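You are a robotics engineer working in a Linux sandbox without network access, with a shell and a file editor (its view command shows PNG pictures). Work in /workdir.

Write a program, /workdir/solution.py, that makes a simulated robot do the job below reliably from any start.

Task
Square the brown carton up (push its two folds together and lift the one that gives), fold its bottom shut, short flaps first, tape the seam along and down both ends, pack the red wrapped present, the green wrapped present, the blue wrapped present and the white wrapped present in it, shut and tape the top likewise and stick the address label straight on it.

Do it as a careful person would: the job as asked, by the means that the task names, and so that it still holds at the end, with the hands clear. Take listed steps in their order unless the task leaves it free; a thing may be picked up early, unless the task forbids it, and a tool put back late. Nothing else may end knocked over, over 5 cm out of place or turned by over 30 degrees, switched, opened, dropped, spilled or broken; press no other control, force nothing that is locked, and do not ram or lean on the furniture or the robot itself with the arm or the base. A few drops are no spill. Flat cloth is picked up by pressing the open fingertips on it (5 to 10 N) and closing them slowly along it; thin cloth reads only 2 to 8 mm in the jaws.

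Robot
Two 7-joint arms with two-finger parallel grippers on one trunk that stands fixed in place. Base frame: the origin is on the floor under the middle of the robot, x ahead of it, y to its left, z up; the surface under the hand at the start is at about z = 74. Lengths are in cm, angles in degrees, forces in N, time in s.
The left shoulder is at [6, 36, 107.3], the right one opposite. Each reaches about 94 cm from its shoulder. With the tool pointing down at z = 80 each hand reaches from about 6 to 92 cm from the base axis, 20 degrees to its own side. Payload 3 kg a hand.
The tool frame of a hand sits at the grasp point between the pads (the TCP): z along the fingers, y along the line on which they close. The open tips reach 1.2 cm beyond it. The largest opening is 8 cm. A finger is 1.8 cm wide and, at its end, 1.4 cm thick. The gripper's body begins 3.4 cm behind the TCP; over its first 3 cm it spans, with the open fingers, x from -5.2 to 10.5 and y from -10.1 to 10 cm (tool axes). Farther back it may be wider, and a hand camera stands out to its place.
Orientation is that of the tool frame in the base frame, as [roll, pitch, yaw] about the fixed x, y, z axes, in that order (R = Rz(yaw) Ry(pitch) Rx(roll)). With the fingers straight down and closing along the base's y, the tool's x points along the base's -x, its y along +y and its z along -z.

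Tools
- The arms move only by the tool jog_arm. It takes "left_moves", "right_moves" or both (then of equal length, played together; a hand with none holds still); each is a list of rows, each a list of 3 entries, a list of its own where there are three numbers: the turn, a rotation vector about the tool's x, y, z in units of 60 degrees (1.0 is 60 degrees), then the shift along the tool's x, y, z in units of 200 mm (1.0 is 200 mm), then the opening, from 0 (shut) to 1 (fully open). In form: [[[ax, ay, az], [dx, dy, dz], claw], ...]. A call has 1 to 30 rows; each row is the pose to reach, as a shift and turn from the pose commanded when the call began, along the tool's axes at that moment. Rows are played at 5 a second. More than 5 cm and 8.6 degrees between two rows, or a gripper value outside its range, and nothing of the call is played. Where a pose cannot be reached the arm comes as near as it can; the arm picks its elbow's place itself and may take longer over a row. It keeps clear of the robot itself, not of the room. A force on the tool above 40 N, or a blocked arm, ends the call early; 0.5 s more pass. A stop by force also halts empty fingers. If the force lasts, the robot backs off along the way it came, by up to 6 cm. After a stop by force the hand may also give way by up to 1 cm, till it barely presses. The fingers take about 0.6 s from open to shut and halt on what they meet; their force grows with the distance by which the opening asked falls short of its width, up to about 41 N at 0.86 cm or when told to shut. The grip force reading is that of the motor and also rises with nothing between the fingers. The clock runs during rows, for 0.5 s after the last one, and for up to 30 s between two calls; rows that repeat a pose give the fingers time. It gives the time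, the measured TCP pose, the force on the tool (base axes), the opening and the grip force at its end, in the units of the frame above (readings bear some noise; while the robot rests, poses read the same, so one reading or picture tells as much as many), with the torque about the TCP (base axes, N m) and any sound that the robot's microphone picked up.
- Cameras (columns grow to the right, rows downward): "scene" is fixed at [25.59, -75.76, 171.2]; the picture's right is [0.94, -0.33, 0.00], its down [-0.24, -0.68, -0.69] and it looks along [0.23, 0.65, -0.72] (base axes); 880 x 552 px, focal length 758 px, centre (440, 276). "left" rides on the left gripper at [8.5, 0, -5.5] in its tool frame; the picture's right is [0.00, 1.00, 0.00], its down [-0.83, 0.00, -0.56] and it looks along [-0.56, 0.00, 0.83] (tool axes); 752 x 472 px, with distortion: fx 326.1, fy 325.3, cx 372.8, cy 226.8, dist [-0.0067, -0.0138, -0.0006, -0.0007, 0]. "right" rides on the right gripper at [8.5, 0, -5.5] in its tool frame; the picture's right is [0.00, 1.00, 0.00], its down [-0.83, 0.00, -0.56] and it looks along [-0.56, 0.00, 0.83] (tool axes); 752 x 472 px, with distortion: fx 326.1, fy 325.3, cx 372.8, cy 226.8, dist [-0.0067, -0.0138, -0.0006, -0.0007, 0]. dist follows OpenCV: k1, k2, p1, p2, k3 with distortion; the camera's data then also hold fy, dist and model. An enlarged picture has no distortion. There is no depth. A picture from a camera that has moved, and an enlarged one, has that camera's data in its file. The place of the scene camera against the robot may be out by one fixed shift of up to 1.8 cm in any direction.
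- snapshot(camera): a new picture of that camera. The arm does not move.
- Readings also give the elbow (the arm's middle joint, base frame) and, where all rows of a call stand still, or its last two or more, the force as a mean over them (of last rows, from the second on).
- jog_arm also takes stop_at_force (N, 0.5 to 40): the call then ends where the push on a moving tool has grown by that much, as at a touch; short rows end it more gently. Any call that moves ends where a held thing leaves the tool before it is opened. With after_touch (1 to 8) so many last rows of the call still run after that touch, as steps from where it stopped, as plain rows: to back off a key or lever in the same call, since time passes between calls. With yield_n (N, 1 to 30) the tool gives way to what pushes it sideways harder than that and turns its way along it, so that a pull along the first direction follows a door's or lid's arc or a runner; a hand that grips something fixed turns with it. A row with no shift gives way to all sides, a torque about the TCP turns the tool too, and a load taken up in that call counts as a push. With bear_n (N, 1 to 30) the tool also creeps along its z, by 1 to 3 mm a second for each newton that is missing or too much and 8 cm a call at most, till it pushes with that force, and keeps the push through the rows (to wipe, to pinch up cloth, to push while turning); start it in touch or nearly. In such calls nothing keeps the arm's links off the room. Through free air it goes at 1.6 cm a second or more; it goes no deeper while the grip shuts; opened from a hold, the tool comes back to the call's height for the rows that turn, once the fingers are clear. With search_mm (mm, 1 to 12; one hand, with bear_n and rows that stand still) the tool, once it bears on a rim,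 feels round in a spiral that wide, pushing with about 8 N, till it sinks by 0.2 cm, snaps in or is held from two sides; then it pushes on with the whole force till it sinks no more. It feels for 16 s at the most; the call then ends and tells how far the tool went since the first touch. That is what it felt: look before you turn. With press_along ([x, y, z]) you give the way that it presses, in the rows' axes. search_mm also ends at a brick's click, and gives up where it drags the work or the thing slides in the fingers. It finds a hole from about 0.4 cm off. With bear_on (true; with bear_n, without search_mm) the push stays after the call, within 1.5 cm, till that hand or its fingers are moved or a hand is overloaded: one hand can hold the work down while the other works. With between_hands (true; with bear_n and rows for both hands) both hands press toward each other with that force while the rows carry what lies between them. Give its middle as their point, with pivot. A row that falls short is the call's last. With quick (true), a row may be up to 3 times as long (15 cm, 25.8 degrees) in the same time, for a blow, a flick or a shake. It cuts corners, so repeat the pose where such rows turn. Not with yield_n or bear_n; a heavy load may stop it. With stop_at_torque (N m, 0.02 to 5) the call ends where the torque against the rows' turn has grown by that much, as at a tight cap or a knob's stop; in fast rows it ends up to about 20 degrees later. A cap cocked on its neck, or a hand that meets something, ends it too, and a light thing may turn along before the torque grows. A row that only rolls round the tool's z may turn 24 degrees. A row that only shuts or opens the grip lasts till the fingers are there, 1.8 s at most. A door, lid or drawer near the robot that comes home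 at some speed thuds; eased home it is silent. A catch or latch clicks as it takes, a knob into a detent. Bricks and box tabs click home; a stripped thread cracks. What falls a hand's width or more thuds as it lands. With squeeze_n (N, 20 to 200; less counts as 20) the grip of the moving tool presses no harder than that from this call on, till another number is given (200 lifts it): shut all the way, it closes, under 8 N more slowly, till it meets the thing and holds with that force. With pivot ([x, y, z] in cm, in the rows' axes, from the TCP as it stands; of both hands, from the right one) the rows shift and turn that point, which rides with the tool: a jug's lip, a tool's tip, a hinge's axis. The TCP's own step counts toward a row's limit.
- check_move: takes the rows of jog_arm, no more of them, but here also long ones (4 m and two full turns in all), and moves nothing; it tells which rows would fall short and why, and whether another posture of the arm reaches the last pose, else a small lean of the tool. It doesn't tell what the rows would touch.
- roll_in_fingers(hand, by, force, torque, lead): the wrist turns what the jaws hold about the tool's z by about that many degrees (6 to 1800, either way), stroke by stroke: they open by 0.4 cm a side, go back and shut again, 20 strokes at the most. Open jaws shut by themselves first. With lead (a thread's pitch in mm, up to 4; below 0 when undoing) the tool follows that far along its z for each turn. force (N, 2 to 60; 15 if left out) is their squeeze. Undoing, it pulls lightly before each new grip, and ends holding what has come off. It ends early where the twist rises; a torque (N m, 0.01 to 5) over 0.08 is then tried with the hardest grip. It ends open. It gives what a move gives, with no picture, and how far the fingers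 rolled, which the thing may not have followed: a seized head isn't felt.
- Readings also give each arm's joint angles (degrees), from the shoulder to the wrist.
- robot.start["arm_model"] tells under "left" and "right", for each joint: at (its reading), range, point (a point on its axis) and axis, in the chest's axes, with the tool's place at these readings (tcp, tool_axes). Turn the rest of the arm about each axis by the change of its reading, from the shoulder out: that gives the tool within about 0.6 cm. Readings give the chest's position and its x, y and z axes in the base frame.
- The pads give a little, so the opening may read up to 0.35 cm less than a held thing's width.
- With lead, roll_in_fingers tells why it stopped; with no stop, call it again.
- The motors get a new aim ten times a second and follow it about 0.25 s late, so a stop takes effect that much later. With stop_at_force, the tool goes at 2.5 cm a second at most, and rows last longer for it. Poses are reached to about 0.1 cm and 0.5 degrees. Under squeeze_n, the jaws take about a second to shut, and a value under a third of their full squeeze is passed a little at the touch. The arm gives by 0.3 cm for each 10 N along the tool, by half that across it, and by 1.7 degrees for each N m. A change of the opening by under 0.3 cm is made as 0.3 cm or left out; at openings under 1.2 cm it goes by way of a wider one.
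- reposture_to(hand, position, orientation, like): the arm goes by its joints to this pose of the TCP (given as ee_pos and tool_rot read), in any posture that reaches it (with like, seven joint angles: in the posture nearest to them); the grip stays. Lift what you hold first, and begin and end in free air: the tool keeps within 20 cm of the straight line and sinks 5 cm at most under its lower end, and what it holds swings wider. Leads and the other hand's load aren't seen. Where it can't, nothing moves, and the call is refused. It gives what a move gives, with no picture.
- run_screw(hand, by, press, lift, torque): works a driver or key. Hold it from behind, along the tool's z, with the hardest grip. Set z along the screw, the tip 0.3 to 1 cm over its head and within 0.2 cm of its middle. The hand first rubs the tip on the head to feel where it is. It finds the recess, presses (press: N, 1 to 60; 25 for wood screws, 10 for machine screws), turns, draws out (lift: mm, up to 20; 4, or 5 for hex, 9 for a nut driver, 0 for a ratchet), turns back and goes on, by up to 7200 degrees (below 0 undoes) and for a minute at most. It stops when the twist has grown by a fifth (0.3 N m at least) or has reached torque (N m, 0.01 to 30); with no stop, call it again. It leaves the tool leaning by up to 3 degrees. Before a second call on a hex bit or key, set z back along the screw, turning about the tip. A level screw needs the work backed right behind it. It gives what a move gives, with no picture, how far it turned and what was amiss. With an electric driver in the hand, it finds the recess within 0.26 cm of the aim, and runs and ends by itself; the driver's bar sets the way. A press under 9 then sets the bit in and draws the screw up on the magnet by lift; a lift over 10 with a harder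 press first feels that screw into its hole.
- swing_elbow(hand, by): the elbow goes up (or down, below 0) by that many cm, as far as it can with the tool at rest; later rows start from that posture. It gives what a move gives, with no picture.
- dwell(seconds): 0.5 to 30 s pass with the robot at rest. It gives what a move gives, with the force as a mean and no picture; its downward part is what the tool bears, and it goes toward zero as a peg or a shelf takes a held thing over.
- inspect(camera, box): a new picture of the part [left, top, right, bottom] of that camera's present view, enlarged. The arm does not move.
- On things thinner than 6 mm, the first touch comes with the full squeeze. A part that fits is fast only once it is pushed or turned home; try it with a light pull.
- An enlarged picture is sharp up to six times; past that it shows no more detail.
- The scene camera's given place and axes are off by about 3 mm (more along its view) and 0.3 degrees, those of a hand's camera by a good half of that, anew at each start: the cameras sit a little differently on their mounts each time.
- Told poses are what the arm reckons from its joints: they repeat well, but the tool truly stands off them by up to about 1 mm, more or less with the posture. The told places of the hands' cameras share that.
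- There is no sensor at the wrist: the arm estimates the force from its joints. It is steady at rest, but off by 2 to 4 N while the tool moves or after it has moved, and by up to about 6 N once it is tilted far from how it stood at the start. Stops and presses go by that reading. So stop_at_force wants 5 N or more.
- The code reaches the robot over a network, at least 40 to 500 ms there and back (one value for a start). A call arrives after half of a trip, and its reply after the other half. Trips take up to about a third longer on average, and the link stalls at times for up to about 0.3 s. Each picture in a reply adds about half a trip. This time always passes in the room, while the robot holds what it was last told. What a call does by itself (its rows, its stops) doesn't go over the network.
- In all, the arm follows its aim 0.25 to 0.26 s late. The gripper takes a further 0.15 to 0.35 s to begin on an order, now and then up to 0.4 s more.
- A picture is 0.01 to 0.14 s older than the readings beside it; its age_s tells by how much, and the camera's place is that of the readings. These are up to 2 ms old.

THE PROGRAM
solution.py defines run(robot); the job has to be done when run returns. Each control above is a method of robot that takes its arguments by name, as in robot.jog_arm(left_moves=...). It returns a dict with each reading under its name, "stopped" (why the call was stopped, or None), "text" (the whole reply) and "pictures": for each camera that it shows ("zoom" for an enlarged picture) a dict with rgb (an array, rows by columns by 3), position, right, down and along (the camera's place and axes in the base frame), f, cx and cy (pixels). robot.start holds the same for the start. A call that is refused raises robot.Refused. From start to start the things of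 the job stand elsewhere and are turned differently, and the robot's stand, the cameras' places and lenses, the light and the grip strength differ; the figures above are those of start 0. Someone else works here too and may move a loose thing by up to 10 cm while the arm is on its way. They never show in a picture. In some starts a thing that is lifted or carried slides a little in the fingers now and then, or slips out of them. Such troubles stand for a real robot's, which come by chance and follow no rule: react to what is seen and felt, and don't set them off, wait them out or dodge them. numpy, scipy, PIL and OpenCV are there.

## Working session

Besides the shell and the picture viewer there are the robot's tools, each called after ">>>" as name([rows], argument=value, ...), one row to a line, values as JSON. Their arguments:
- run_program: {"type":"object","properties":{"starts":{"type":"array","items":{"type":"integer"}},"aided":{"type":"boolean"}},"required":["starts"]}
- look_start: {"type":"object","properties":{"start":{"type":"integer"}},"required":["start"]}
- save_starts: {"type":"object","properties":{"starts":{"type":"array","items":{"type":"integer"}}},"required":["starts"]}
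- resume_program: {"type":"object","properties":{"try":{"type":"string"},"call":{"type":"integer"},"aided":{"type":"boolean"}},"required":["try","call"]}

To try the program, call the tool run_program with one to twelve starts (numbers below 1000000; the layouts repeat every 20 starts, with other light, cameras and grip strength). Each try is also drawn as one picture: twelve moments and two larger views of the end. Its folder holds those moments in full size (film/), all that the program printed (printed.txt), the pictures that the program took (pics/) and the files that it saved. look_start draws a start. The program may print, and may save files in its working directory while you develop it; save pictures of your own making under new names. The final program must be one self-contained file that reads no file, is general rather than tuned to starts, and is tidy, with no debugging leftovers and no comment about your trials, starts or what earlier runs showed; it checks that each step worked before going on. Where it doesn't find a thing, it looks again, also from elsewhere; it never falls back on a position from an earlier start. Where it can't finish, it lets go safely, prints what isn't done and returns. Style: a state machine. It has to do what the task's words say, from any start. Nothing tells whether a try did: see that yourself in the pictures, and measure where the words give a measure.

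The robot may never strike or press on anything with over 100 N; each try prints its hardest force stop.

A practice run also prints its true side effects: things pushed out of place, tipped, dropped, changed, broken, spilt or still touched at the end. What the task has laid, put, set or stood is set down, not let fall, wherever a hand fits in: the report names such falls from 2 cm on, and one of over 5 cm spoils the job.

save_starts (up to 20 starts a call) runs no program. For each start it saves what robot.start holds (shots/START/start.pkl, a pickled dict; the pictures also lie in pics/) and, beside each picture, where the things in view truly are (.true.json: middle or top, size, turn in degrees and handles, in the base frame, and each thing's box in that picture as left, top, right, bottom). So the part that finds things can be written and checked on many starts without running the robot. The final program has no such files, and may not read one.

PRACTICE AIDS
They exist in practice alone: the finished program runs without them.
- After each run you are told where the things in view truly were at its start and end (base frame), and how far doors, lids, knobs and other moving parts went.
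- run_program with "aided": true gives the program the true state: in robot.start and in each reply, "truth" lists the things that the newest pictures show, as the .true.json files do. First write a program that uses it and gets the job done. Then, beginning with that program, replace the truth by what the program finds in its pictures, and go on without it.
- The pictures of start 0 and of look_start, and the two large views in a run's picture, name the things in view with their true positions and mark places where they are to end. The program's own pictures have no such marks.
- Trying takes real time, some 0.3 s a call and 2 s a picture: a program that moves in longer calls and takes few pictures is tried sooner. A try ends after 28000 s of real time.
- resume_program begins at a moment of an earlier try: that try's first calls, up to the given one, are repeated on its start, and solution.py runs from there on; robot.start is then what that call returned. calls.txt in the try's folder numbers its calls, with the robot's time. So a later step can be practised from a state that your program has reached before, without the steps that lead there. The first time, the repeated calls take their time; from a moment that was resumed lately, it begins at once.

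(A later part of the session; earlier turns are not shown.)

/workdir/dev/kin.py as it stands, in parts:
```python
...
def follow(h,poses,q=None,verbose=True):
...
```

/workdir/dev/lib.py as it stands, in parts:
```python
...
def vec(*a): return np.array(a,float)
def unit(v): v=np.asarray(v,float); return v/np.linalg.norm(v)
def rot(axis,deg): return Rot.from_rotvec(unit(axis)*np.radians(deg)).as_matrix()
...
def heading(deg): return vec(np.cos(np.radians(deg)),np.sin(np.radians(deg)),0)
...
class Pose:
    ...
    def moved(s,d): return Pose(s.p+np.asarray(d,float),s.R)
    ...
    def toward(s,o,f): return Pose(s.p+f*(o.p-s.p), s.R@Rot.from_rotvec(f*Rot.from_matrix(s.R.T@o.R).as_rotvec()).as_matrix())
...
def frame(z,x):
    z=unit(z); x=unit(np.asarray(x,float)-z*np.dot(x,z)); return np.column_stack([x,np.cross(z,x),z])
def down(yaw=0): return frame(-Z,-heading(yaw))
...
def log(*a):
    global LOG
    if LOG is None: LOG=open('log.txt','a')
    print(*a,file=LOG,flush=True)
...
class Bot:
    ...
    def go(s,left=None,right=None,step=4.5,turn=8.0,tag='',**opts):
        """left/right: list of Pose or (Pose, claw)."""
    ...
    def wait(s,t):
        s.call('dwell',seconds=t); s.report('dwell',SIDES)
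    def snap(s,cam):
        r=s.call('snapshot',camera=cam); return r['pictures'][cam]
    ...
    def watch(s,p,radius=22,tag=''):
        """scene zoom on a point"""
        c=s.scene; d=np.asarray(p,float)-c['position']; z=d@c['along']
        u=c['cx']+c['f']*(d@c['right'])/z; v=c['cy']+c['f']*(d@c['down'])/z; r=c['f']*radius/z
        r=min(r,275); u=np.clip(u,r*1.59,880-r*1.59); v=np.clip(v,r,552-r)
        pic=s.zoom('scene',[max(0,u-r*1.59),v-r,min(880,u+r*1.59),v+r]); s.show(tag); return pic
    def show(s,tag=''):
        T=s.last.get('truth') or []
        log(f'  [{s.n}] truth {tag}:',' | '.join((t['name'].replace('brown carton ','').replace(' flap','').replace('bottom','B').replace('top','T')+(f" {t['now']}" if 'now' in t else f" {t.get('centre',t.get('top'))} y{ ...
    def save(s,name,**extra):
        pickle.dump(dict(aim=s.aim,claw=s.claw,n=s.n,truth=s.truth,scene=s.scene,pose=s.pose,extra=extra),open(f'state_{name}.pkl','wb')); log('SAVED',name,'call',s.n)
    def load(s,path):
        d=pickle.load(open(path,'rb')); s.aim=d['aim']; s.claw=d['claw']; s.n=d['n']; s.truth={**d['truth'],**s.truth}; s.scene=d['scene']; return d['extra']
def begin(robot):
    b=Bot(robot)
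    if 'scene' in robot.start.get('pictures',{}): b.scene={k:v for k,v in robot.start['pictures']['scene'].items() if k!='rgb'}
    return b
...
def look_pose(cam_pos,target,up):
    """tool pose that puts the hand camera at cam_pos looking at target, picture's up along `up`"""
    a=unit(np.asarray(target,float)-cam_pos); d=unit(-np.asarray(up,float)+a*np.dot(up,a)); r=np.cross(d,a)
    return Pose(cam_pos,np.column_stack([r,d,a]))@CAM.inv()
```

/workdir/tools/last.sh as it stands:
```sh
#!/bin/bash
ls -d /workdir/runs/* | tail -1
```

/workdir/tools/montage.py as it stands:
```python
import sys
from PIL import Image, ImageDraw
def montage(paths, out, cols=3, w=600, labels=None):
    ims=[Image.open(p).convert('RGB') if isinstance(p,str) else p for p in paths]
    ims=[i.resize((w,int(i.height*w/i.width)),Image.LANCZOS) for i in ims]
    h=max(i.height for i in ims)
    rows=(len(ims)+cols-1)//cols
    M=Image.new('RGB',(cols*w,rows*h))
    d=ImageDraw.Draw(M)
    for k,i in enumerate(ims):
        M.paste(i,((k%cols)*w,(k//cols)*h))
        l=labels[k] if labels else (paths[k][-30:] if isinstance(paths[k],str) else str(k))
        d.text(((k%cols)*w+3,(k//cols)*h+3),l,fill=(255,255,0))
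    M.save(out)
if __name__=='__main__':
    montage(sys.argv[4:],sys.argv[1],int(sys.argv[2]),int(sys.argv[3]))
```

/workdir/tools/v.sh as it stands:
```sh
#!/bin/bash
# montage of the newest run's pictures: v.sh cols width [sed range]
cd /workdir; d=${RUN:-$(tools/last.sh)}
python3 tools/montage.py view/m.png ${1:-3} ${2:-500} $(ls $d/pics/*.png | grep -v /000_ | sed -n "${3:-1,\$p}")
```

```bash
cd /workdir; cat > dev/gunk.py <<'E'
from kin import *
ROLLER=vec(14.15,-5.15,0)
def gun_at(c,t,tilt):
    """gun pose with roller centre c, travel direction t (heading), handle tilted forward by tilt"""
    T=heading(t); R=np.column_stack([-Z,-T,np.cross(-Z,-T)])
    R=rot(np.cross(Z,T),tilt)@R
    return Pose(c-R@ROLLER,R)
def grip(cam_to_handle=True,gx=-5,al=0):
    R=frame(-Z,-X if cam_to_handle else X); R=rot(Y,-al)@R
    return Pose([gx,-1.77,0],R)
def path(c,t,ztop,G):
    T=heading(t); c=vec(c[0],c[1],ztop); L=11.4+1.2
    pts=[(c-T*L-Z*6,0),(c-T*L+Z*1.2,0),(c+Z*1.2,20),(c+T*L+Z*1.2,55),(c+T*L-Z*6,55),(c+T*L-Z*6,75)]
    return [gun_at(p,t,a)@G for p,a in pts]
if __name__=='__main__':
  for camh in (True,False):
    G=grip(camh)
    for t in (90,120,150,180,210):
      for c in ((42,-5),(52,-5),(62,-5)):
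        start=[Pose([50,-42,95],down(0 if camh else 180 ))]
        if not camh: start=[Pose([50,-42,95],down(90))]+start
        P=path(c,t,92,G)
        q,w=follow('right',start+[P[0].moved([0,0,5])],verbose=False)
        q0=q
        q,w=follow('right',P,q,verbose=False)
        print(camh,t,c,np.round(q0).astype(int).tolist(),np.round(q).astype(int).tolist(),'err %.1f %.1f margin %.0f'%w)
E
cd dev; time python3 gunk.py
```

```text
True 90 (42, -5) [-12, -60, 50, 168, -140, 22, 5] [-80, -99, 77, 36, -164, -33, 22] err 14.9 32.5 margin 0
True 90 (52, -5) [15, -24, 9, 158, -147, 48, -19] [46, 49, 25, 91, -122, 85, -120] err 0.0 0.0 margin 14
True 90 (62, -5) [20, -7, 0, 142, -154, 48, -18] [50, 55, 11, 76, -119, 70, -122] err 0.0 0.0 margin 9
True 120 (42, -5) [-2, -29, 22, 161, 163, 48, 23] [-30, -95, 115, 114, 110, -21, 101] err 0.7 4.5 margin 0
True 120 (52, -5) [36, -10, -22, 144, 158, 46, 12] [-39, -99, 99, 104, 164, -6, 52] err 3.9 10.7 margin 0
True 120 (62, -5) [27, 6, -15, 126, 154, 45, 21] [-14, 99, 78, 121, 164, 79, -160] err 5.6 36.3 margin 0
True 150 (42, -5) [32, -9, -20, 145, 123, 60, 33] [24, -99, 122, 148, 164, 15, 59] err 10.2 19.2 margin 0
True 150 (52, -5) [25, 7, -16, 127, 121, 64, 39] [145, -87, -111, 156, 156, 63, -153] err 2.9 14.6 margin 0
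True 150 (62, -5) [18, 22, -10, 107, 118, 63, 46] [-35, 71, 73, 146, 157, 54, -134] err 1.1 4.6 margin 0
True 180 (42, -5) [26, 10, -14, 124, 100, 83, 46] [105, -93, -127, 173, 137, 10, -159] err 1.9 1.8 margin 0
True 180 (52, -5) [20, 25, -11, 103, 100, 85, 52] [107, -80, -102, 170, 112, 14, -106] err 0.0 0.0 margin 4
True 180 (62, -5) [13, 42, -6, 76, 98, 84, 62] [24, 3, -1, 165, 113, 85, -63] err 0.0 0.0 margin 9
True 210 (42, -5) [25, 26, -9, 101, 85, 102, 52] [-84, -59, 97, 170, 67, 146, -95] err 0.0 0.0 margin 4
True 210 (52, -5) [19, 44, -5, 73, 86, 105, 62] [11, 6, -17, 160, 56, 100, -64] err 0.0 0.0 margin 14
True 210 (62, -5) [5, 88, 91, 14, 0, 100, 92] [17, 99, 4, 6, 113, 106, 99] err 86.4 97.6 margin 0
False 90 (42, -5) [-39, -83, 82, 174, 1, -33, 79] [-51, -83, 105, 104, -32, 31, 47] err 5.8 1.2 margin 0
False 90 (52, -5) [-65, -80, 85, 168, 0, -33, 79] [-66, -83, 105, 93, -39, 28, 51] err 8.0 20.5 margin 0
False 90 (62, -5) [164, -14, -139, 152, 30, -33, -14] [164, -91, -108, 87, 8, -33, -136] err 42.4 59.0 margin 0
False 120 (42, -5) [-2, -29, 22, 161, 163, 48, -158] [-31, -93, 116, 115, 105, -22, -76] err 0.7 4.5 margin 0
False 120 (52, -5) [62, -14, -47, 143, 159, 43, -174] [-39, -99, 99, 104, 164, -6, -128] err 3.9 10.7 margin 0
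False 120 (62, -5) [122, -19, -108, 124, 154, 38, -178] [127, 99, -87, 99, 164, 2, -129] err 8.4 11.4 margin 0
False 150 (42, -5) [75, -16, -60, 144, 120, 51, -152] [24, -99, 122, 148, 164, 15, -121] err 10.2 19.2 margin 0
False 150 (52, -5) [63, 11, -55, 128, 124, 69, -138] [3, -99, 116, 152, 164, 36, -153] err 7.5 34.9 margin 0
False 150 (62, -5) [41, 26, -38, 108, 125, 71, -130] [-41, -42, 108, 152, 164, 68, -209] err 7.1 24.1 margin 0
False 180 (42, -5) [62, 15, -52, 125, 106, 91, -133] [92, -99, 164, 174, 164, 5, -71] err 39.6 35.1 margin 0
False 180 (52, -5) [46, 31, -43, 104, 111, 96, -125] [-23, -46, 94, 174, 164, 111, -209] err 9.7 11.9 margin 0
False 180 (62, -5) [30, 46, -32, 77, 113, 94, -116] [-58, -59, 103, 171, 157, 128, -209] err 0.0 0.0 margin 0
False 210 (42, -5) [52, 32, -41, 101, 98, 114, -128] [27, -98, -143, 174, -52, 95, -160] err 6.2 6.6 margin 0
False 210 (52, -5) [36, 48, -34, 74, 104, 117, -117] [74, -70, -109, 166, -1, 63, -192] err 0.0 0.0 margin 8
False 210 (62, -5) [20, 85, -72, 13, 163, 112, -89] [164, -99, -164, 6, -119, 179, -209] err 123.9 156.7 margin 0
real	0m8.174s
user	0m8.158s
sys	0m0.055s
```

```bash
cd /workdir; cat runs/008_start10/solution.py; cat runs/009_start10/solution.py; tail -30 runs/009_start10/log.txt | cut -c1-260
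```

```text
import sys; sys.path.insert(0,'/workdir/dev')
from lib import *
def run(robot):
    b=begin(robot); b.load('/workdir/runs/007_start10/state_b.pkl')
    x=61.5
    L0,R0=b.pose['left'],b.pose['right']
    tip=vec(-0.9,0,0.5)
    A0,C0=L0@tip,R0@tip
    log(A0,C0)
    B=vec(x,-16.7,74.35)
    def AC(th,psi):
        a=np.radians(th-psi); p=np.radians(psi)
        return B+22*vec(0,np.cos(a),np.sin(a)), B+15*vec(0,-np.cos(p),np.sin(p))
    a,c=AC(37.5,0); dA=A0-a; dC=C0-c; log(dA,dC)
    def hands(th,psi,tilt):
        a,c=AC(th,psi)
        RL=rot(X,-tilt)@down(-90); RR=rot(X,tilt)@down(90)
        return Pose(a+dA-RL@tip,RL),Pose(c+dC-RR@tip,RR)
    def path(s0,s1,n=10):
        H=[hands(*(np.array(s0)+(np.array(s1)-np.array(s0))*f)) for f in np.linspace(0,1,n+1)[1:]]
        return b.go(left=[h[0] for h in H],right=[h[1] for h in H])
    S=[(37.5,0,0),(60,25,10),(90,40,20)]
    for s0,s1 in zip(S,S[1:]):
        path(s0,s1); b.watch([x,-13,85],30,tag=str(s1))
    b.save('c')
    S=[(90,40,20),(80,35,20),(70,25,20),(60,15,20)]
    for s0,s1 in zip(S,S[1:]):
        path(s0,s1,5); b.watch([x,-13,85],30,tag=str(s1))
import sys; sys.path.insert(0,'/workdir/dev')
from lib import *
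def run(robot):
    b=begin(robot); b.load('/workdir/runs/008_start10/state_c.pkl')
    x=61.5
    tip=vec(-0.9,0,0.5)
    B=vec(x,-16.7,74.35)
    def AC(th,psi):
        a=np.radians(th-psi); p=np.radians(psi)
        return B+22*vec(0,np.cos(a),np.sin(a)), B+15*vec(0,-np.cos(p),np.sin(p))
    dA=vec(0.28,0.52,0.04); dC=vec(-0.02,-0.09,0.5)
    def hands(th,psi,tilt):
        a,c=AC(th,psi)
        RL=rot(X,-tilt)@down(-90); RR=rot(X,tilt)@down(90)
        return Pose(a+dA-RL@tip,RL),Pose(c+dC-RR@tip,RR)
    def path(s0,s1,n=10):
        H=[hands(*(np.array(s0)+(np.array(s1)-np.array(s0))*f)) for f in np.linspace(0,1,n+1)[1:]]
        return b.go(left=[h[0] for h in H],right=[h[1] for h in H])
    S=[(90,40,20),(115,60,32),(140,80,42),(125,68,36),(110,57,30),(95,45,25),(80,35,20),(60,15,20)]
    for s0,s1 in zip(S,S[1:]):
        path(s0,s1,6); b.snap('left'); b.show(str(s1))
    b.go(left=b.aim['left'].moved([0,6,6]),right=b.aim['right'].moved([0,-3,12]),step=1)
    b.go(left=Pose([45,15,110],down(-45)),right=Pose([40,-45,110],down(45)))
    b.snap('left'); b.show('free'); b.watch([x,-13,85],30,tag='free'); b.save('d')
  [25] truth (140, 80, 42): red tape gun [63.5, -43.1, 76.9] y9.0 t0 | back wall 45.0 | right wall 135.0 | left wall 135.0 | brown carton [61.9, -10.4, 83.6] y-91.0 t59
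#26 t=31.8  
    l P([61.88, -2.99, 92.83] z[0.0, -0.59, -0.81] x[0.0, 0.81, -0.59]) err [0.1, 0.19, 0.11] 0.3 F[-3.5, 2.6, 3.9] M[0.13, -0.22, 0.42] o4.02 g0.2 q[-9, 36, 44, 111, 18, 26, -80]
    r P([61.48, -23.54, 88.73] z[-0.0, 0.59, -0.81] x[-0.0, -0.81, -0.59]) err [0.0, -0.11, 0.1] 0.3 F[1.1, -0.5, 1.9] M[-0.18, 0.13, 0.05] o4.02 g0.0 q[-24, 23, 31, 124, 40, 40, -118]
  [27] truth (125, 68, 36): red tape gun [63.5, -43.1, 76.9] y9.0 t0 | back wall 54.2 | right wall 125.8 | left wall 125.8 | brown carton [61.7, -10.5, 83.2] y-90.0 t56
#28 t=34.0  
    l P([61.86, -1.68, 92.0] z[0.0, -0.5, -0.87] x[-0.0, 0.87, -0.5]) err [0.08, 0.23, 0.06] 0.2 F[-3.3, 1.6, 4.3] M[0.19, -0.18, 0.19] o3.98 g0.0 q[-5, 33, 39, 111, 14, 29, -75]
    r P([61.47, -26.15, 87.49] z[0.0, 0.5, -0.86] x[0.0, -0.86, -0.5]) err [-0.01, -0.16, 0.08] 0.2 F[-0.2, -2.4, 3.5] M[-0.16, 0.07, 0.08] o4.06 g0.0 q[-22, 23, 27, 125, 33, 38, -114]
  [29] truth (110, 57, 30): red tape gun [63.5, -43.1, 76.9] y9.0 t0 | back wall 70.0 | right wall 110.0 | left wall 110.0 | brown carton [61.7, -9.8, 82.7] y-90.0 t52
#30 t=36.1  
    l P([61.85, -0.82, 91.37] z[0.0, -0.42, -0.91] x[0.0, 0.91, -0.42]) err [0.07, 0.19, 0.05] 0.2 F[-0.6, 1.4, 5.1] M[0.24, 0.11, 0.1] o4.02 g0.0 q[-1, 32, 34, 110, 9, 31, -70]
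    r P([61.49, -28.61, 85.63] z[-0.0, 0.43, -0.9] x[-0.0, -0.9, -0.43]) err [0.01, -0.19, 0.1] 0.4 F[-1.6, -1.2, 2.3] M[-0.27, -0.07, 0.2] o4.06 g0.1 q[-21, 24, 24, 125, 28, 36, -112]
  [31] truth (95, 45, 25): red tape gun [63.5, -43.1, 76.9] y9.0 t0 | back wall 85.6 | right wall 94.4 | left wall 94.4 | brown carton [61.7, -9.4, 82.3] y-90.0 t49
#32 t=38.1  
    l P([61.84, 0.61, 90.1] z[0.0, -0.34, -0.94] x[-0.0, 0.94, -0.34]) err [0.06, 0.22, -0.01] 0.2 F[-0.7, 3.1, 3.0] M[0.09, 0.01, 0.05] o4.02 g0.1 q[2, 31, 30, 110, 5, 33, -67]
    r P([61.48, -30.27, 83.62] z[-0.0, 0.35, -0.94] x[0.0, -0.94, -0.35]) err [0.0, -0.18, 0.0] 0.3 F[0.5, -1.4, 1.8] M[-0.2, 0.03, 0.13] o4.06 g0.1 q[-18, 26, 20, 125, 22, 32, -108]
  [33] truth (80, 35, 20): red tape gun [63.5, -43.1, 76.9] y9.0 t0 | back wall 101.4 | right wall 78.6 | left wall 78.6 | brown carton [61.7, -8.6, 81.7] y-90.0 t43
#34 t=40.2  
    l P([61.83, 0.57, 90.09] z[0.0, -0.34, -0.94] x[-0.0, 0.94, -0.34]) err [0.05, 0.18, -0.02] 0.2 F[-1.2, 2.9, 3.7] M[0.07, 0.02, 0.01] o4.02 g0.0 q[2, 31, 30, 110, 5, 33, -67]
    r P([61.46, -32.34, 78.88] z[-0.0, 0.35, -0.94] x[0.0, -0.94, -0.35]) err [-0.02, -0.04, -0.01] 0.4 F[1.8, -1.7, 1.7] M[-0.05, -0.06, 0.14] o4.06 g0.7 q[-19, 32, 20, 124, 21, 28, -112]
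  [35] truth (60, 15, 20): red tape gun [63.5, -43.1, 76.9] y9.0 t0 | back wall 119.7 | right wall 60.3 | left wall 60.3 | brown carton [61.7, -8.6, 81.7] y-90.0 t43
#36 t=43.6  
    l P([61.81, 6.48, 96.1] z[0.0, -0.34, -0.94] x[-0.0, 0.94, -0.34]) err [0.03, 0.09, -0.01] 0.3 F[-2.8, -2.1, -1.1] M[0.11, -0.14, 0.33] o4.02 g0.0 q[-7, 21, 34, 115, 11, 39, -74]
    r P([61.42, -35.42, 90.9] z[-0.0, 0.35, -0.94] x[0.0, -0.94, -0.35]) err [-0.06, -0.12, 0.01] 0.3 F[1.7, 0.1, -2.1] M[0.08, 0.11, 0.03] o4.06 g0.0 q[-23, 16, 20, 125, 22, 44, -110]
#37 t=45.7  
    l P([45.01, 15.04, 109.88] z[0.0, 0.0, -1.0] x[-0.71, 0.7, -0.0]) err [0.01, 0.04, -0.12] 0.4 F[0.2, 1.8, -1.1] M[-0.04, 0.03, -0.04] o4.02 g0.0 q[-6, -23, 31, 135, 13, 65, -27]
    r P([39.98, -45.18, 109.88] z[0.01, 0.0, -1.0] x[-0.71, -0.71, -0.01]) err [-0.02, -0.18, -0.12] 0.4 F[2.3, -0.1, -1.7] M[0.07, 0.19, 0.0] o4.06 g0.0 q[-31, -38, 14, 149, 10, 68, -69]
  [38] truth free: red tape gun [63.5, -43.1, 76.9] y9.0 t0 | back wall 116.9 | left wall 63.1 | brown carton [61.7, -5.3, 74.2] y-90.0 t0
  [39] truth free: red tape gun [63.5, -43.1, 76.9] y9.0 t0 | back wall 116.9 | left wall 63.1 | brown carton [61.7, -5.3, 74.2] y-90.0 t0
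SAVED d call 39
```

```bash
cd /workdir; cat > solution.py <<'E'
import sys; sys.path.insert(0,'/workdir/dev')
from lib import *
def run(robot):
    b=begin(robot); b.load('/workdir/runs/008_start10/state_c.pkl')
    x=61.5
    tip=vec(-0.9,0,0.5)
    dA=vec(0.28,0.52,0.04); dC=vec(-0.02,-0.09,0.5)
    def hands(th,psi,tl,tr,by,bx):
        B=vec(bx,by,74.35); a=np.radians(th-psi); p=np.radians(psi)
        a,c=B+22*vec(0,np.cos(a),np.sin(a)), B+15*vec(0,-np.cos(p),np.sin(p))
        RL=rot(X,-tl)@down(-90); RR=rot(X,tr)@down(90)
        return Pose(a+dA-RL@tip,RL),Pose(c+dC-RR@tip,RR)
    def path(s0,s1,n=10):
        H=[hands(*(np.array(s0)+(np.array(s1)-np.array(s0))*f)) for f in np.linspace(0,1,n+1)[1:]]
        return b.go(left=[h[0] for h in H],right=[h[1] for h in H])
    S=[(90,40,20,20,-16.7,x),(115,60,32,32,-16.7,x),(135,75,42,42,-16.7,x)]
    for s0,s1 in zip(S,S[1:]): path(s0,s1,6)
    b.wait(8); b.snap('left'); b.show('135')
    S=[S[-1],(130,40,45,20,-10,x),(120,15,50,5,-6,x),(110,0,50,0,-4,x)]
    for s0,s1 in zip(S,S[1:]): path(s0,s1,8); b.snap('left'); b.show(str(s1))
    b.save('h')
    S=[S[-1],(100,0,50,0,-4,x),(90,0,50,0,-4,x),(80,0,50,0,-4,x),(70,0,50,0,-4,x),(60,0,50,0,-4,x)]
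    for s0,s1 in zip(S,S[1:]): path(s0,s1,6); b.snap('left'); b.show(str(s1))
    b.watch([x,-13,85],30,tag='end')
E
```

```text
(no output)
```

>>> resume_program(try="008_start10", call=21, aided=true)

```text
start 10: the program ran to its end; ended at 53 s after 21 calls; force stops 3, the hardest at 52 N; side effects: parcel is still touched; parcel right is still touched; parcel left is still touched; picture: runs/011_start10/film.png
truly, at the start (base frame, cm): brown carton middle [61.5, -6.0, 74.2], turned -90.0 degrees; wrapped present middle [60.8, 24.4, 76.5], turned -83.0 degrees; brown carton inside top [57.0, -6.0, 81.8], turned -90.0 degrees; wrapped present middle [61.4, 14.4, 76.7], turned -90.0 degrees; wrapped present middle [52.4, 23.8, 76.2], turned -88.0 degrees; wrapped present middle [53.0, 13.8, 76.4], turned -81.0 degrees; address label middle [75.4, 19.5, 81.5], turned -90.0 degrees; brown carton back bottom flap middle [52.6, -21.0, 75.1], turned to 0.0 degrees (shut 90.0, open 0.0); brown carton front bottom flap middle [52.6, -6.0, 74.2], turned to 0.0 degrees (shut 90.0, open 0.0); brown carton right bottom flap middle [53.0, -24.5, 74.4], turned to -0.0 degrees (shut 90.0, open 0.0); brown carton left bottom flap middle [53.0, -2.5, 74.8], turned to 0.0 degrees (shut 90.0, open 0.0); brown carton back wall middle [61.5, -21.0, 75.1], turned to 178.0 degrees (shut 90.0, open 0.0); present board middle [56.9, 19.1, 74.4], turned -86.0 degrees; brown carton right wall middle [61.5, -24.5, 74.4], turned to 2.0 degrees (shut 90.0, open 0.0); brown carton left wall middle [61.5, -2.5, 74.8], turned to 2.0 degrees (shut 90.0, open 0.0); brown carton back top flap middle [70.4, -21.0, 75.1], turned to 0.0 degrees (shut 90.0, open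 0.0)
truly, at the end (base frame, cm): brown carton middle [60.9, 0.4, 83.5], turned -96.0 degrees; wrapped present middle [53.0, 13.8, 76.4], turned -81.0 degrees; brown carton left wall middle [60.9, 1.1, 98.6], turned to 105.6 degrees (shut 90.0, open 0.0); brown carton right wall middle [59.6, -10.6, 79.6], turned to 105.6 degrees (shut 90.0, open 0.0); brown carton right top flap middle [68.1, -11.6, 79.7], turned to 1.1 degrees (shut 90.0, open 0.0); brown carton left bottom flap middle [52.5, 2.2, 98.6], turned to -1.4 degrees (shut 90.0, open 0.0); brown carton left top flap middle [69.3, 0.1, 98.7], turned to -0.0 degrees (shut 90.0, open 0.0); brown carton front bottom flap middle [52.1, 1.5, 83.4], turned to 0.3 degrees (shut 90.0, open 0.0); brown carton front top flap middle [69.8, -0.6, 83.6], turned to -0.0 degrees (shut 90.0, open 0.0); brown carton right bottom flap middle [51.2, -9.5, 79.6], turned to 1.4 degrees (shut 90.0, open 0.0); brown carton back wall middle [59.6, -10.0, 94.7], turned to 74.4 degrees (shut 90.0, open 0.0); brown carton back bottom flap middle [50.8, -8.7, 94.5], turned to 3.9 degrees (shut 90.0, open 0.0); brown carton back top flap middle [68.4, -11.0, 94.8], turned to 0.3 degrees (shut 90.0, open 0.0); present board middle [56.9, 19.1, 74.4], turned -86.0 degrees; red tape gun middle [63.5, -43.1, 76.9], turned 9.0 degrees; carton leaflet middle [94.5, -8.5, 87.3], turned -90.0 degrees
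truly, parts that move: brown carton back bottom flap turns from 90 (shut) to 0 (open) degrees: 0 at the start, 0 to 4.6 on the way, 3.9 at the end; brown carton front bottom flap turns from 90 (shut) to 0 (open) degrees: 0 at the start, 0 to 0.3 on the way, 0.3 at the end; brown carton right bottom flap turns from 90 (shut) to 0 (open) degrees: -0 at the start, -0 to 1.4 on the way, 1.4 at the end; brown carton left bottom flap turns from 90 (shut) to 0 (open) degrees: 0 at the start, -1.4 to 0 on the way, -1.4 at the end; brown carton back wall turns from 90 (shut) to 0 (open) degrees: 178 at the start, 45 to 178 on the way, 74.4 at the end; brown carton right wall turns from 90 (shut) to 0 (open) degrees: 2 at the start, 2 to 135 on the way, 105.6 at the end; brown carton left wall turns from 90 (shut) to 0 (open) degrees: 2 at the start, 2 to 135 on the way, 105.6 at the end; brown carton back top flap turns from 90 (shut) to 0 (open) degrees: 0 at the start, 0 to 0.3 on the way, 0.3 at the end
```

```bash
cd /workdir; d=$(tools/last.sh); grep truth $d/log.txt | sed 's/red tape gun[^|]*|//' | cut -c1-260; tools/v.sh 4 450
```

```text
  [25] truth 135:  back wall 45.0 | right wall 135.0 | left wall 135.0 | brown carton [61.7, -11.0, 83.5] y-90.0 t59
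  [27] truth (130, 40, 45, 20, -10, 61.5):  back wall 46.6 | right wall 133.4 | left wall 133.4 | brown carton [61.9, -11.0, 84.9] y-90.0 t78
  [29] truth (120, 15, 50, 5, -6, 61.5):  back wall 46.2 | right wall 133.8 | left wall 133.8 | back B 1.3 | brown carton [62.2, -10.7, 85.0] y-90.0 t80
  [31] truth (110, 0, 50, 0, -4, 61.5):  back wall 48.2 | right wall 131.8 | left wall 131.8 | back B 1.1 | left B -1.0 | brown carton [62.2, -10.7, 84.9] y-90.0 t78
  [33] truth (100, 0, 50, 0, -4, 61.5):  back wall 52.1 | right wall 127.9 | left wall 127.9 | back B 3.8 | brown carton [62.4, -9.6, 84.9] y-92.0 t78
  [35] truth (90, 0, 50, 0, -4, 61.5):  back wall 45.1 | right wall 134.9 | left wall 134.9 | back B 4.4 | left B -1.4 | brown carton [62.5, -9.4, 84.8] y-93.0 t77
  [37] truth (80, 0, 50, 0, -4, 61.5):  back wall 45.0 | right wall 135.0 | left wall 135.0 | back B 4.5 | left B -1.4 | brown carton [62.5, -7.2, 84.9] y-99.0 t80
  [39] truth (70, 0, 50, 0, -4, 61.5):  back wall 61.9 | right wall 118.1 | left wall 118.1 | back B 3.9 | left B -1.4 | right B 1.4 | brown carton [61.0, -1.3, 84.2] y-99.0 t67
  [41] truth (60, 0, 50, 0, -4, 61.5):  back wall 74.5 | right wall 105.5 | left wall 105.5 | back B 3.9 | left B -1.4 | right B 1.4 | brown carton [60.9, 0.4, 83.5] y-96.0 t58
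  [42] truth end:  back wall 74.4 | right wall 105.6 | left wall 105.6 | back B 3.9 | left B -1.4 | right B 1.4 | brown carton [60.9, 0.4, 83.5] y-96.0 t58
```

View /workdir/view/m.png

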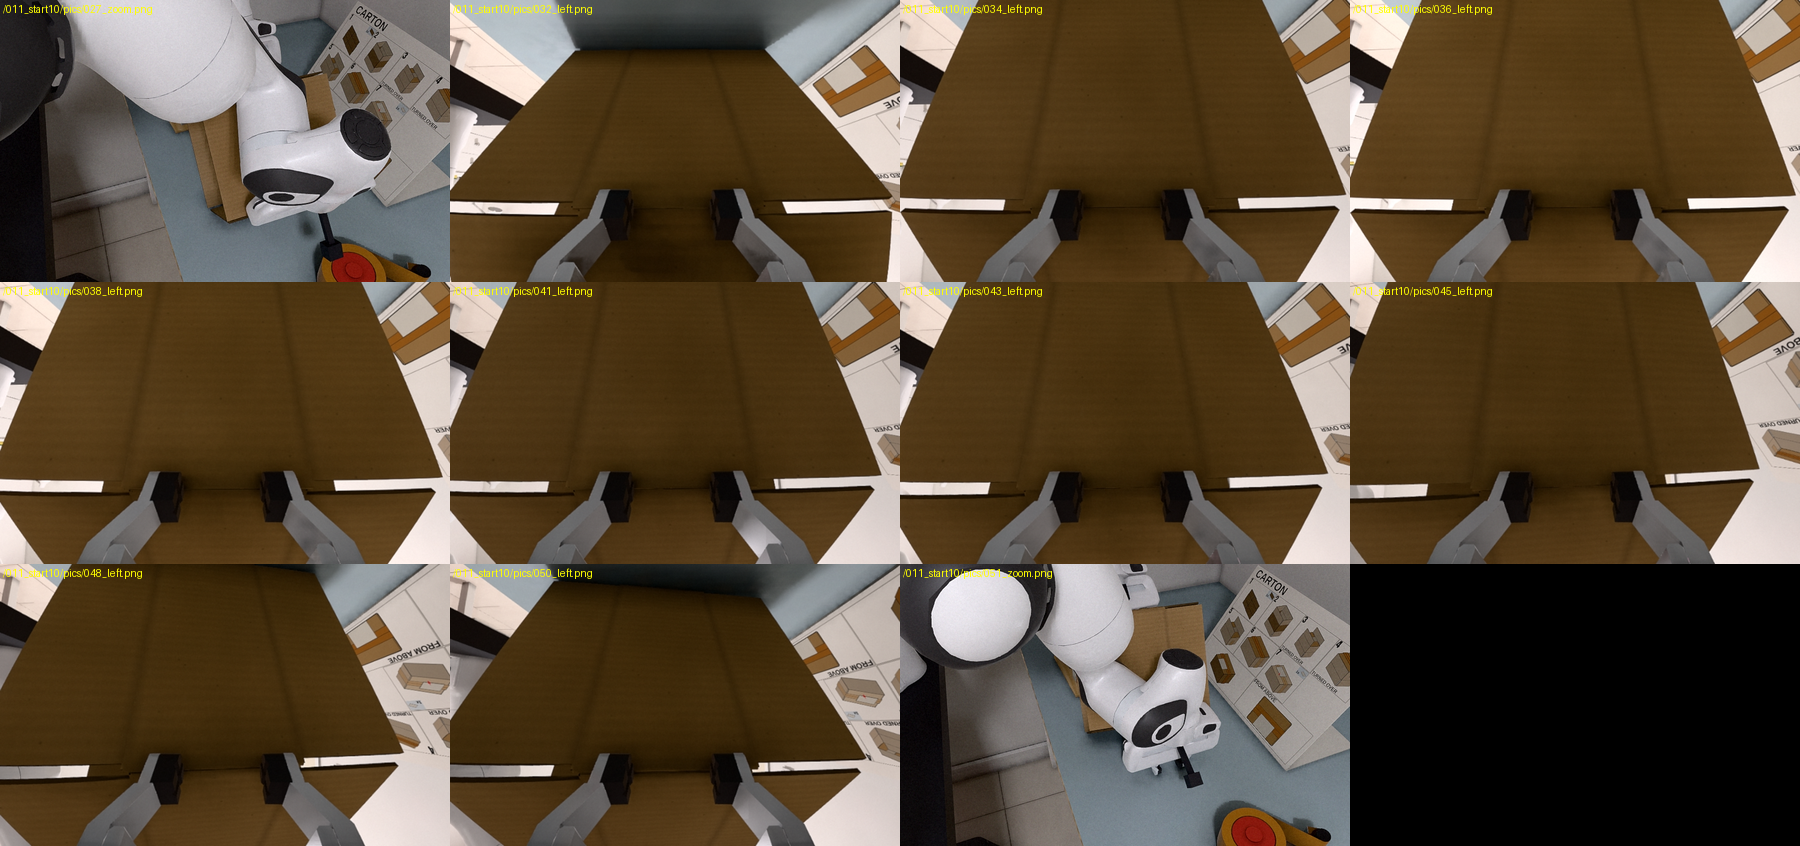

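```bash
cd /workdir; d=$(tools/last.sh); grep -v truth $d/log.txt | cut -c1-200 | sed -n '4,30p'
```

```text
#23 t=29.6  
    l P([61.95, -3.75, 93.16] z[-0.0, -0.66, -0.75] x[0.0, 0.75, -0.66]) err [0.17, 0.43, -0.05] 0.6 F[-2.0, 5.5, 3.3] M[0.33, 0.0, 0.32] o4.02 g0.1 q[-13, 39, 49, 111, 22, 24, -85]
    r P([61.55, -21.98, 89.16] z[0.0, 0.67, -0.74] x[-0.0, -0.74, -0.67]) err [0.07, -0.3, 0.05] 0.3 F[0.4, -8.5, -3.3] M[0.14, -0.24, -0.09] o4.06 g0.5 q[-27, 25, 34, 123, 46, 42, -122]
#24 t=38.3 dwell 
    l P([61.92, -3.78, 93.19] z[-0.0, -0.66, -0.75] x[0.0, 0.75, -0.66]) err [0.14, 0.4, -0.02] 0.5 F[-2.1, 5.5, 3.3] M[0.36, 0.01, 0.27] o4.02 g0.1 q[-13, 39, 49, 111, 22, 24, -85]
    r P([61.54, -21.98, 89.15] z[0.0, 0.67, -0.74] x[-0.0, -0.74, -0.67]) err [0.06, -0.3, 0.04] 0.2 F[0.6, -8.6, -3.2] M[0.12, -0.21, -0.03] o4.06 g0.1 q[-27, 25, 34, 123, 46, 42, -122]
#26 t=40.8  {'stopped': 'stopped in row 8 (right hand): the force on the tool passed its limit at 52 N (the readings are from after the', 'stops so far': '1, the hardest at 52 N'}
    l P([61.98, -7.26, 96.01] z[0.0, -0.7, -0.72] x[-0.0, 0.72, -0.7]) err [0.2, 1.23, -0.1] 0.8 F[-0.8, -1.6, 1.1] M[0.18, -0.08, 0.11] o4.02 g0.7 q[-11, 39, 51, 108, 23, 24, -83]
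    r P([61.9, -23.62, 86.91] z[-0.0, 0.43, -0.9] x[0.0, -0.9, -0.43]) err [0.42, -1.02, 2.26] 5.5 F[1.2, -2.8, 0.2] M[0.16, -0.1, -0.13] o4.06 g0.2 q[-17, 24, 25, 124, 28, 35, -107]
#28 t=42.0  {'stopped': 'stopped in row 2 (left hand): the force on the tool passed its limit at 40 N (the readings are from after the ', 'stops so far': '2, the hardest at 52 N'}
    l P([62.12, -7.1, 96.11] z[0.0, -0.7, -0.71] x[-0.0, 0.71, -0.7]) err [0.34, 3.11, 0.84] 5.6 F[-4.5, 1.8, 4.4] M[0.16, -0.01, 0.32] o4.02 g1.1 q[-12, 39, 51, 107, 23, 25, -83]
    r P([62.0, -23.62, 86.71] z[0.01, 0.4, -0.92] x[0.0, -0.92, -0.4]) err [0.52, -2.1, 7.56] 18.7 F[3.6, -2.7, -1.4] M[0.38, 0.02, -0.01] o4.06 g0.1 q[-16, 24, 25, 124, 26, 33, -105]
#30 t=43.1  {'stopped': 'stopped in row 2 (right hand): the arm was blocked; the commanded pose is now the measured one', 'hardest press of base, trunk or arm so far': '36 N', 'stops so far': '3, the 
    l P([62.26, -6.96, 95.99] z[-0.0, -0.71, -0.7] x[0.0, 0.7, -0.71]) err [0.48, 3.08, 1.29] 4.8 F[-1.8, 0.3, 2.3] M[0.23, 0.17, 0.24] o4.02 g0.0 q[-13, 40, 52, 107, 23, 25, -84]
    r P([62.44, -24.3, 86.27] z[0.03, 0.37, -0.93] x[-0.01, -0.93, -0.37]) err [0.96, -4.31, 10.92] 21.8 F[2.1, -1.5, 1.3] M[0.0, 0.17, 0.02] o4.06 g0.1 q[-14, 24, 23, 124, 24, 32, -102]
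SAVED h call 31
#32 t=44.4  {'stopped': 'stopped in row 2 (left hand): the force on the tool passed its limit at 43 N (the readings are from after the ', 'hardest press of base, trunk or arm so far': '36 N', 'stops s
    l P([63.11, -5.36, 95.92] z[0.0, -0.71, -0.7] x[0.0, 0.7, -0.71]) err [1.33, 0.98, 0.23] 4.8 F[-1.3, 1.4, 3.6] M[-0.05, 0.14, -0.06] o4.02 g0.7 q[-14, 40, 52, 108, 23, 26, -85]
    r P([62.62, -23.86, 85.45] z[0.03, 0.34, -0.94] x[-0.02, -0.94, -0.34]) err [1.14, -3.87, 10.1] 20.1 F[3.2, 0.2, -0.8] M[0.01, 0.09, -0.01] o4.06 g0.0 q[-14, 25, 23, 124, 21, 30, -99]
#34 t=45.6  {'stopped': 'stopped in row 2 (right hand): the arm was blocked (forearm on something outside); the commanded pose is now t', 'hardest press of base, trunk or arm so far': '36 N', 'stops s
    l P([62.96, -5.34, 95.87] z[0.01, -0.72, -0.7] x[0.01, 0.7, -0.72]) err [1.18, -2.82, -0.15] 4.2 F[-3.9, 0.0, 0.2] M[0.08, -0.2, 0.3] o3.98 g0.1 q[-15, 40, 53, 108, 24, 25, -86]
    r P([62.52, -23.64, 83.55] z[0.02, 0.28, -0.96] x[-0.02, -0.96, -0.28]) err [1.04, -3.65, 8.2] 16.3 F[1.2, -1.7, -0.9] M[0.16, -0.03, 0.0] o4.06 g0.1 q[-9, 27, 19, 124, 15, 28, -94]
#36 t=47.0  {'stopped': 'stopped in row 3 (right hand): the arm was blocked (forearm on something outside); the commanded pose is now t', 'hardest press of base, trunk or arm so far': '36 N', 'stops s
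    l P([62.91, -3.34, 96.14] z[0.01, -0.73, -0.68] x[0.01, 0.68, -0.73]) err [1.13, -4.64, 0.45] 3.0 F[-4.2, 2.1, 1.2] M[0.28, -0.15, 0.25] o4.02 g0.1 q[-20, 40, 56, 110, 25, 25, -89]
    r P([62.26, -22.68, 80.95] z[0.02, 0.19, -0.98] x[-0.01, -0.98, -0.19]) err [0.78, -2.69, 5.6] 11.0 F[2.4, -3.6, -3.0] M[0.09, 0.13, -0.1] o4.06 g0.0 q[-2, 30, 14, 123, 8, 26, -87]
#38 t=49.2  {'hardest press of base, trunk or arm so far': '36 N', 'stops so far': '6, the hardest at 52 N'}
    l P([61.79, 4.88, 94.62] z[-0.0, -0.77, -0.64] x[-0.0, 0.64, -0.77]) err [0.01, -0.13, -0.08] 0.2 F[-1.0, -1.4, -1.0] M[0.26, 0.13, 0.22] o3.98 g0.0 q[-36, 40, 63, 120, 28, 27, -99]
```

```bash
cd /workdir; cat > solution.py <<'E'
import sys; sys.path.insert(0,'/workdir/dev')
from lib import *
def run(robot):
    b=begin(robot); b.load('/workdir/runs/009_start10/state_d.pkl')
    b.go(left=look_pose(vec(52,26,104),vec(58,-10,90),Z) if 0 else Pose([52,20,100],rot(X,-25)@down(-90)))
    def hand(H,g,r=6):
        d=vec(-np.cos(np.radians(g)),0,np.sin(np.radians(g)))
        return Pose(H+r*d,frame(-d,-Y))
    H=vec(56.65,-12.1,87.9)
    P=hand(H,40); P0=Pose([50.7,-12.1,88.3],P.R)
    b.go(right=(Pose([42,-14,100],down(90)),8))
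    b.go(right=[P0.moved([-4,0,3]),P0]); b.snap('left'); b.show('at')
    b.go(right=[(P0.toward(P,f),8*(1-f)) for f in np.linspace(0,1,9)[1:]]); b.grip('right',0); b.snap('left'); b.show('pinched')
    for g,dz in ((55,3),(70,7),(90,12),(90,16),(110,16),(130,16)):
        b.go(right=hand(H+vec(-dz*0.3,0,dz),g),step=1.5,turn=4); b.snap('left'); b.show(f'{g} {dz}')
    b.save('i')
E
```

```text
(no output)
```

>>> resume_program(try="009_start10", call=39, aided=true)

```text
start 10: the program ran to its end; ended at 68 s after 19 calls; force stops 0; side effects: parcel back bottom is still touched; picture: runs/012_start10/film.png
truly, at the start (base frame, cm): brown carton middle [61.5, -6.0, 74.2], turned -90.0 degrees; wrapped present middle [60.8, 24.4, 76.5], turned -83.0 degrees; brown carton inside top [57.0, -6.0, 81.8], turned -90.0 degrees; wrapped present middle [61.4, 14.4, 76.7], turned -90.0 degrees; wrapped present middle [52.4, 23.8, 76.2], turned -88.0 degrees; wrapped present middle [53.0, 13.8, 76.4], turned -81.0 degrees; address label middle [75.4, 19.5, 81.5], turned -90.0 degrees; brown carton back bottom flap middle [52.6, -21.0, 75.1], turned to 0.0 degrees (shut 90.0, open 0.0); brown carton front bottom flap middle [52.6, -6.0, 74.2], turned to 0.0 degrees (shut 90.0, open 0.0); brown carton right bottom flap middle [53.0, -24.5, 74.4], turned to -0.0 degrees (shut 90.0, open 0.0); brown carton left bottom flap middle [53.0, -2.5, 74.8], turned to 0.0 degrees (shut 90.0, open 0.0); brown carton back wall middle [61.5, -21.0, 75.1], turned to 178.0 degrees (shut 90.0, open 0.0); present board middle [56.9, 19.1, 74.4], turned -86.0 degrees; brown carton right wall middle [61.5, -24.5, 74.4], turned to 2.0 degrees (shut 90.0,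 open 0.0); brown carton left wall middle [61.5, -2.5, 74.8], turned to 2.0 degrees (shut 90.0, open 0.0); brown carton back top flap middle [70.4, -21.0, 75.1], turned to 0.0 degrees (shut 90.0, open 0.0)
truly, at the end (base frame, cm): brown carton middle [36.3, -7.1, 107.2], turned -90.0 degrees; wrapped present middle [60.8, 24.4, 76.5], turned -83.0 degrees; brown carton inside top [45.1, -7.1, 106.3], turned -90.0 degrees; wrapped present middle [61.4, 14.4, 76.7], turned -90.0 degrees; wrapped present middle [52.4, 23.8, 76.2], turned -88.0 degrees; wrapped present middle [53.0, 13.9, 76.4], turned -81.0 degrees; address label middle [75.4, 19.5, 81.5], turned -90.0 degrees; brown carton back bottom flap middle [53.4, -12.1, 105.7], turned to -3.1 degrees (shut 90.0, open 0.0); brown carton right bottom flap middle [47.1, -20.8, 109.8], turned to 0.0 degrees (shut 90.0, open 0.0); brown carton back wall middle [48.0, -12.1, 98.7], turned to 109.6 degrees (shut 90.0, open 0.0); brown carton front bottom flap middle [41.5, -7.1, 114.4], turned to 0.2 degrees (shut 90.0, open 0.0); brown carton left bottom flap middle [47.1, 1.6, 109.8], turned to 0.1 degrees (shut 90.0, open 0.0); brown carton right wall middle [42.1, -20.8, 103.0], turned to 70.4 degrees (shut 90.0, open 0.0); brown carton left wall middle [42.1, 1.6, 102.9], turned to 70.4 degrees (shut 90.0, open 0.0); brown carton back top flap middle [42.8, -12.1, 91.5], turned to 0.1 degrees (shut 90.0, open 0.0); brown carton right top flap middle [37.1, -20.8, 96.1], turned to 0.6 degrees (shut 90.0, open 0.0)
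truly, parts that move: brown carton back bottom flap turns from 90 (shut) to 0 (open) degrees: 0 at the start, -11.8 to 0.1 on the way, -3.1 at the end; brown carton front bottom flap turns from 90 (shut) to 0 (open) degrees: 0 at the start, 0 to 0.2 on the way, 0.2 at the end; brown carton right bottom flap turns from 90 (shut) to 0 (open) degrees: -0 at the start, -0 to -0 on the way, 0 at the end; brown carton left bottom flap turns from 90 (shut) to 0 (open) degrees: 0 at the start, 0 to 0.1 on the way, 0.1 at the end; brown carton back wall turns from 90 (shut) to 0 (open) degrees: 178 at the start, 109.6 to 178 on the way, 109.6 at the end; brown carton right wall turns from 90 (shut) to 0 (open) degrees: 2 at the start, 2 to 70.4 on the way, 70.4 at the end; brown carton left wall turns from 90 (shut) to 0 (open) degrees: 2 at the start, 2 to 70.4 on the way, 70.4 at the end; brown carton back top flap turns from 90 (shut) to 0 (open) degrees: 0 at the start, 0 to 0.1 on the way, 0.1 at the end
```

```bash
cd /workdir; d=$(tools/last.sh); grep truth $d/log.txt | sed 's/red tape gun[^|]*|//' | cut -c1-260; grep '^#.*{' $d/log.txt | cut -c1-200; tools/v.sh 4 450 '$!d;' >/dev/null 2>&1; python3 tools/montage.py view/m.png 4 450 $(ls $d/pics/*left.png | tail -8)
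```

```text
  [43] truth at: back wall 116.9 | right wall 63.1 | left wall 63.1 | brown carton [61.7, -5.3, 74.2] y-90.0 t0
  [46] truth pinched: right T 0.6 | back wall 116.9 | right wall 63.1 | left wall 63.1 | back B -11.6 | brown carton [62.2, -5.2, 75.1] y-89.0 t7
  [48] truth 55 3: right T 0.6 | back wall 126.8 | right wall 53.2 | left wall 53.2 | back B -11.7 | brown carton [58.3, -3.1, 78.3] y-90.0 t22
  [50] truth 70 7: right T 0.6 | back wall 136.7 | right wall 43.3 | left wall 43.3 | back B -9.3 | brown carton [50.9, -1.3, 83.6] y-91.0 t52
  [52] truth 90 12: left T -1.0 | right T 0.6 | back wall 109.8 | right wall 70.2 | left wall 70.2 | back B -2.1 | brown carton [38.9, -7.1, 92.7] y-90.0 t87
  [54] truth 90 16: left T -1.0 | right T 0.6 | back wall 109.8 | right wall 70.2 | left wall 70.2 | back B -2.2 | brown carton [37.6, -7.1, 96.7] y-90.0 t87
  [56] truth 110 16: left T -1.0 | back wall 109.6 | right wall 70.4 | left wall 70.4 | back B -2.6 | brown carton [36.0, -7.1, 101.9] y-90.0 t107
  [58] truth 130 16: left T -1.0 | right T 0.6 | back wall 109.6 | right wall 70.4 | left wall 70.4 | back B -3.1 | brown carton [36.3, -7.1, 107.2] y-90.0 t126
```

View /workdir/view/m.png

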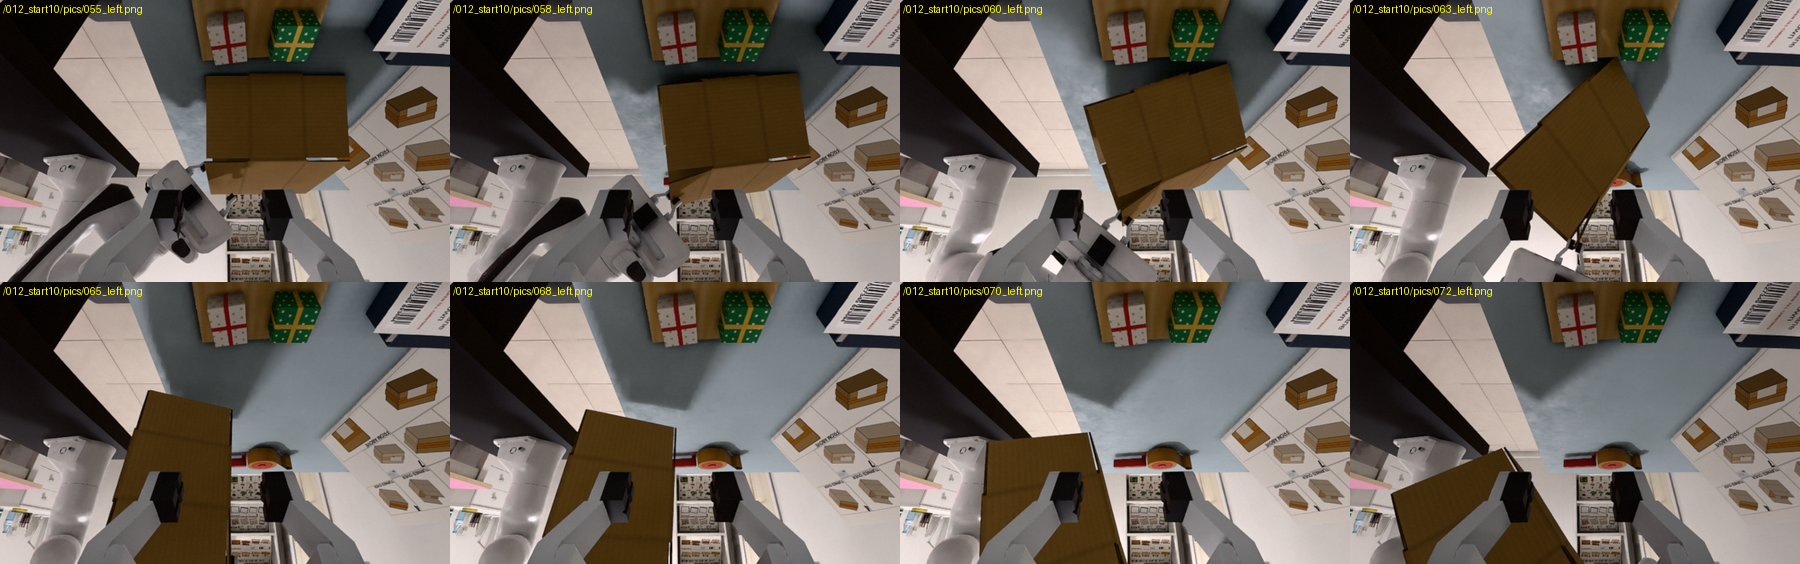

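```bash
cd /workdir
cat > solution.py <<'E'
import sys; sys.path.insert(0,'/workdir/dev')
from lib import *
def run(robot):
    b=begin(robot); b.load('/workdir/runs/012_start10/state_i.pkl')
    b.go(left=Pose([52,28,108],rot(X,-25)@down(-90)))
    b.go(right=Pose([64,-14,103],down(90)),step=2,turn=4)
    b.go(right=Pose([64,-14,98.9],down(90)),step=0.7); b.snap('left'); b.show('down'); log(b.truth['brown carton left bottom flap'],b.truth['brown carton back wall'])
    b.save('j')
    t=b.truth['brown carton left bottom flap']; H=vec(*t['pivot']); H[0]=t['centre'][0]; H[1]=t['centre'][1]
    ax=unit(t['axis']); n=np.cross(ax,Z); n=n if n[1]<0 else -n
    def at(a,r=6):
        a=np.radians(a); d=Z*np.cos(a)+n*np.sin(a); m=n*np.cos(a)-Z*np.sin(a)
        R=rot(np.cross(Z,n),-25)@frame(-Z,-n)
        return (Pose(H+r*d-0.5*m-R@vec(-0.9,0,1.2),R),0)
    P=at(-8)[0]; b.go(left=[(P.moved([0,4,8]),0),(P,0)]); b.wait(0.5)
    for a0,a1 in ((-8,15),(15,30),(30,60),(60,90),(90,120)):
        b.go(left=[at(a) for a in np.linspace(a0,a1,8)[1:]]); b.snap('left'); b.show(str(a1))
    b.go(left=b.aim['left'].moved([0,0,12]),step=1.5); b.snap('left'); b.show('free'); b.wait(10); b.snap('left'); b.show('free'); b.watch([58,-12,88],25)
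    b.save('k')
E
```

```text
(no output)
```

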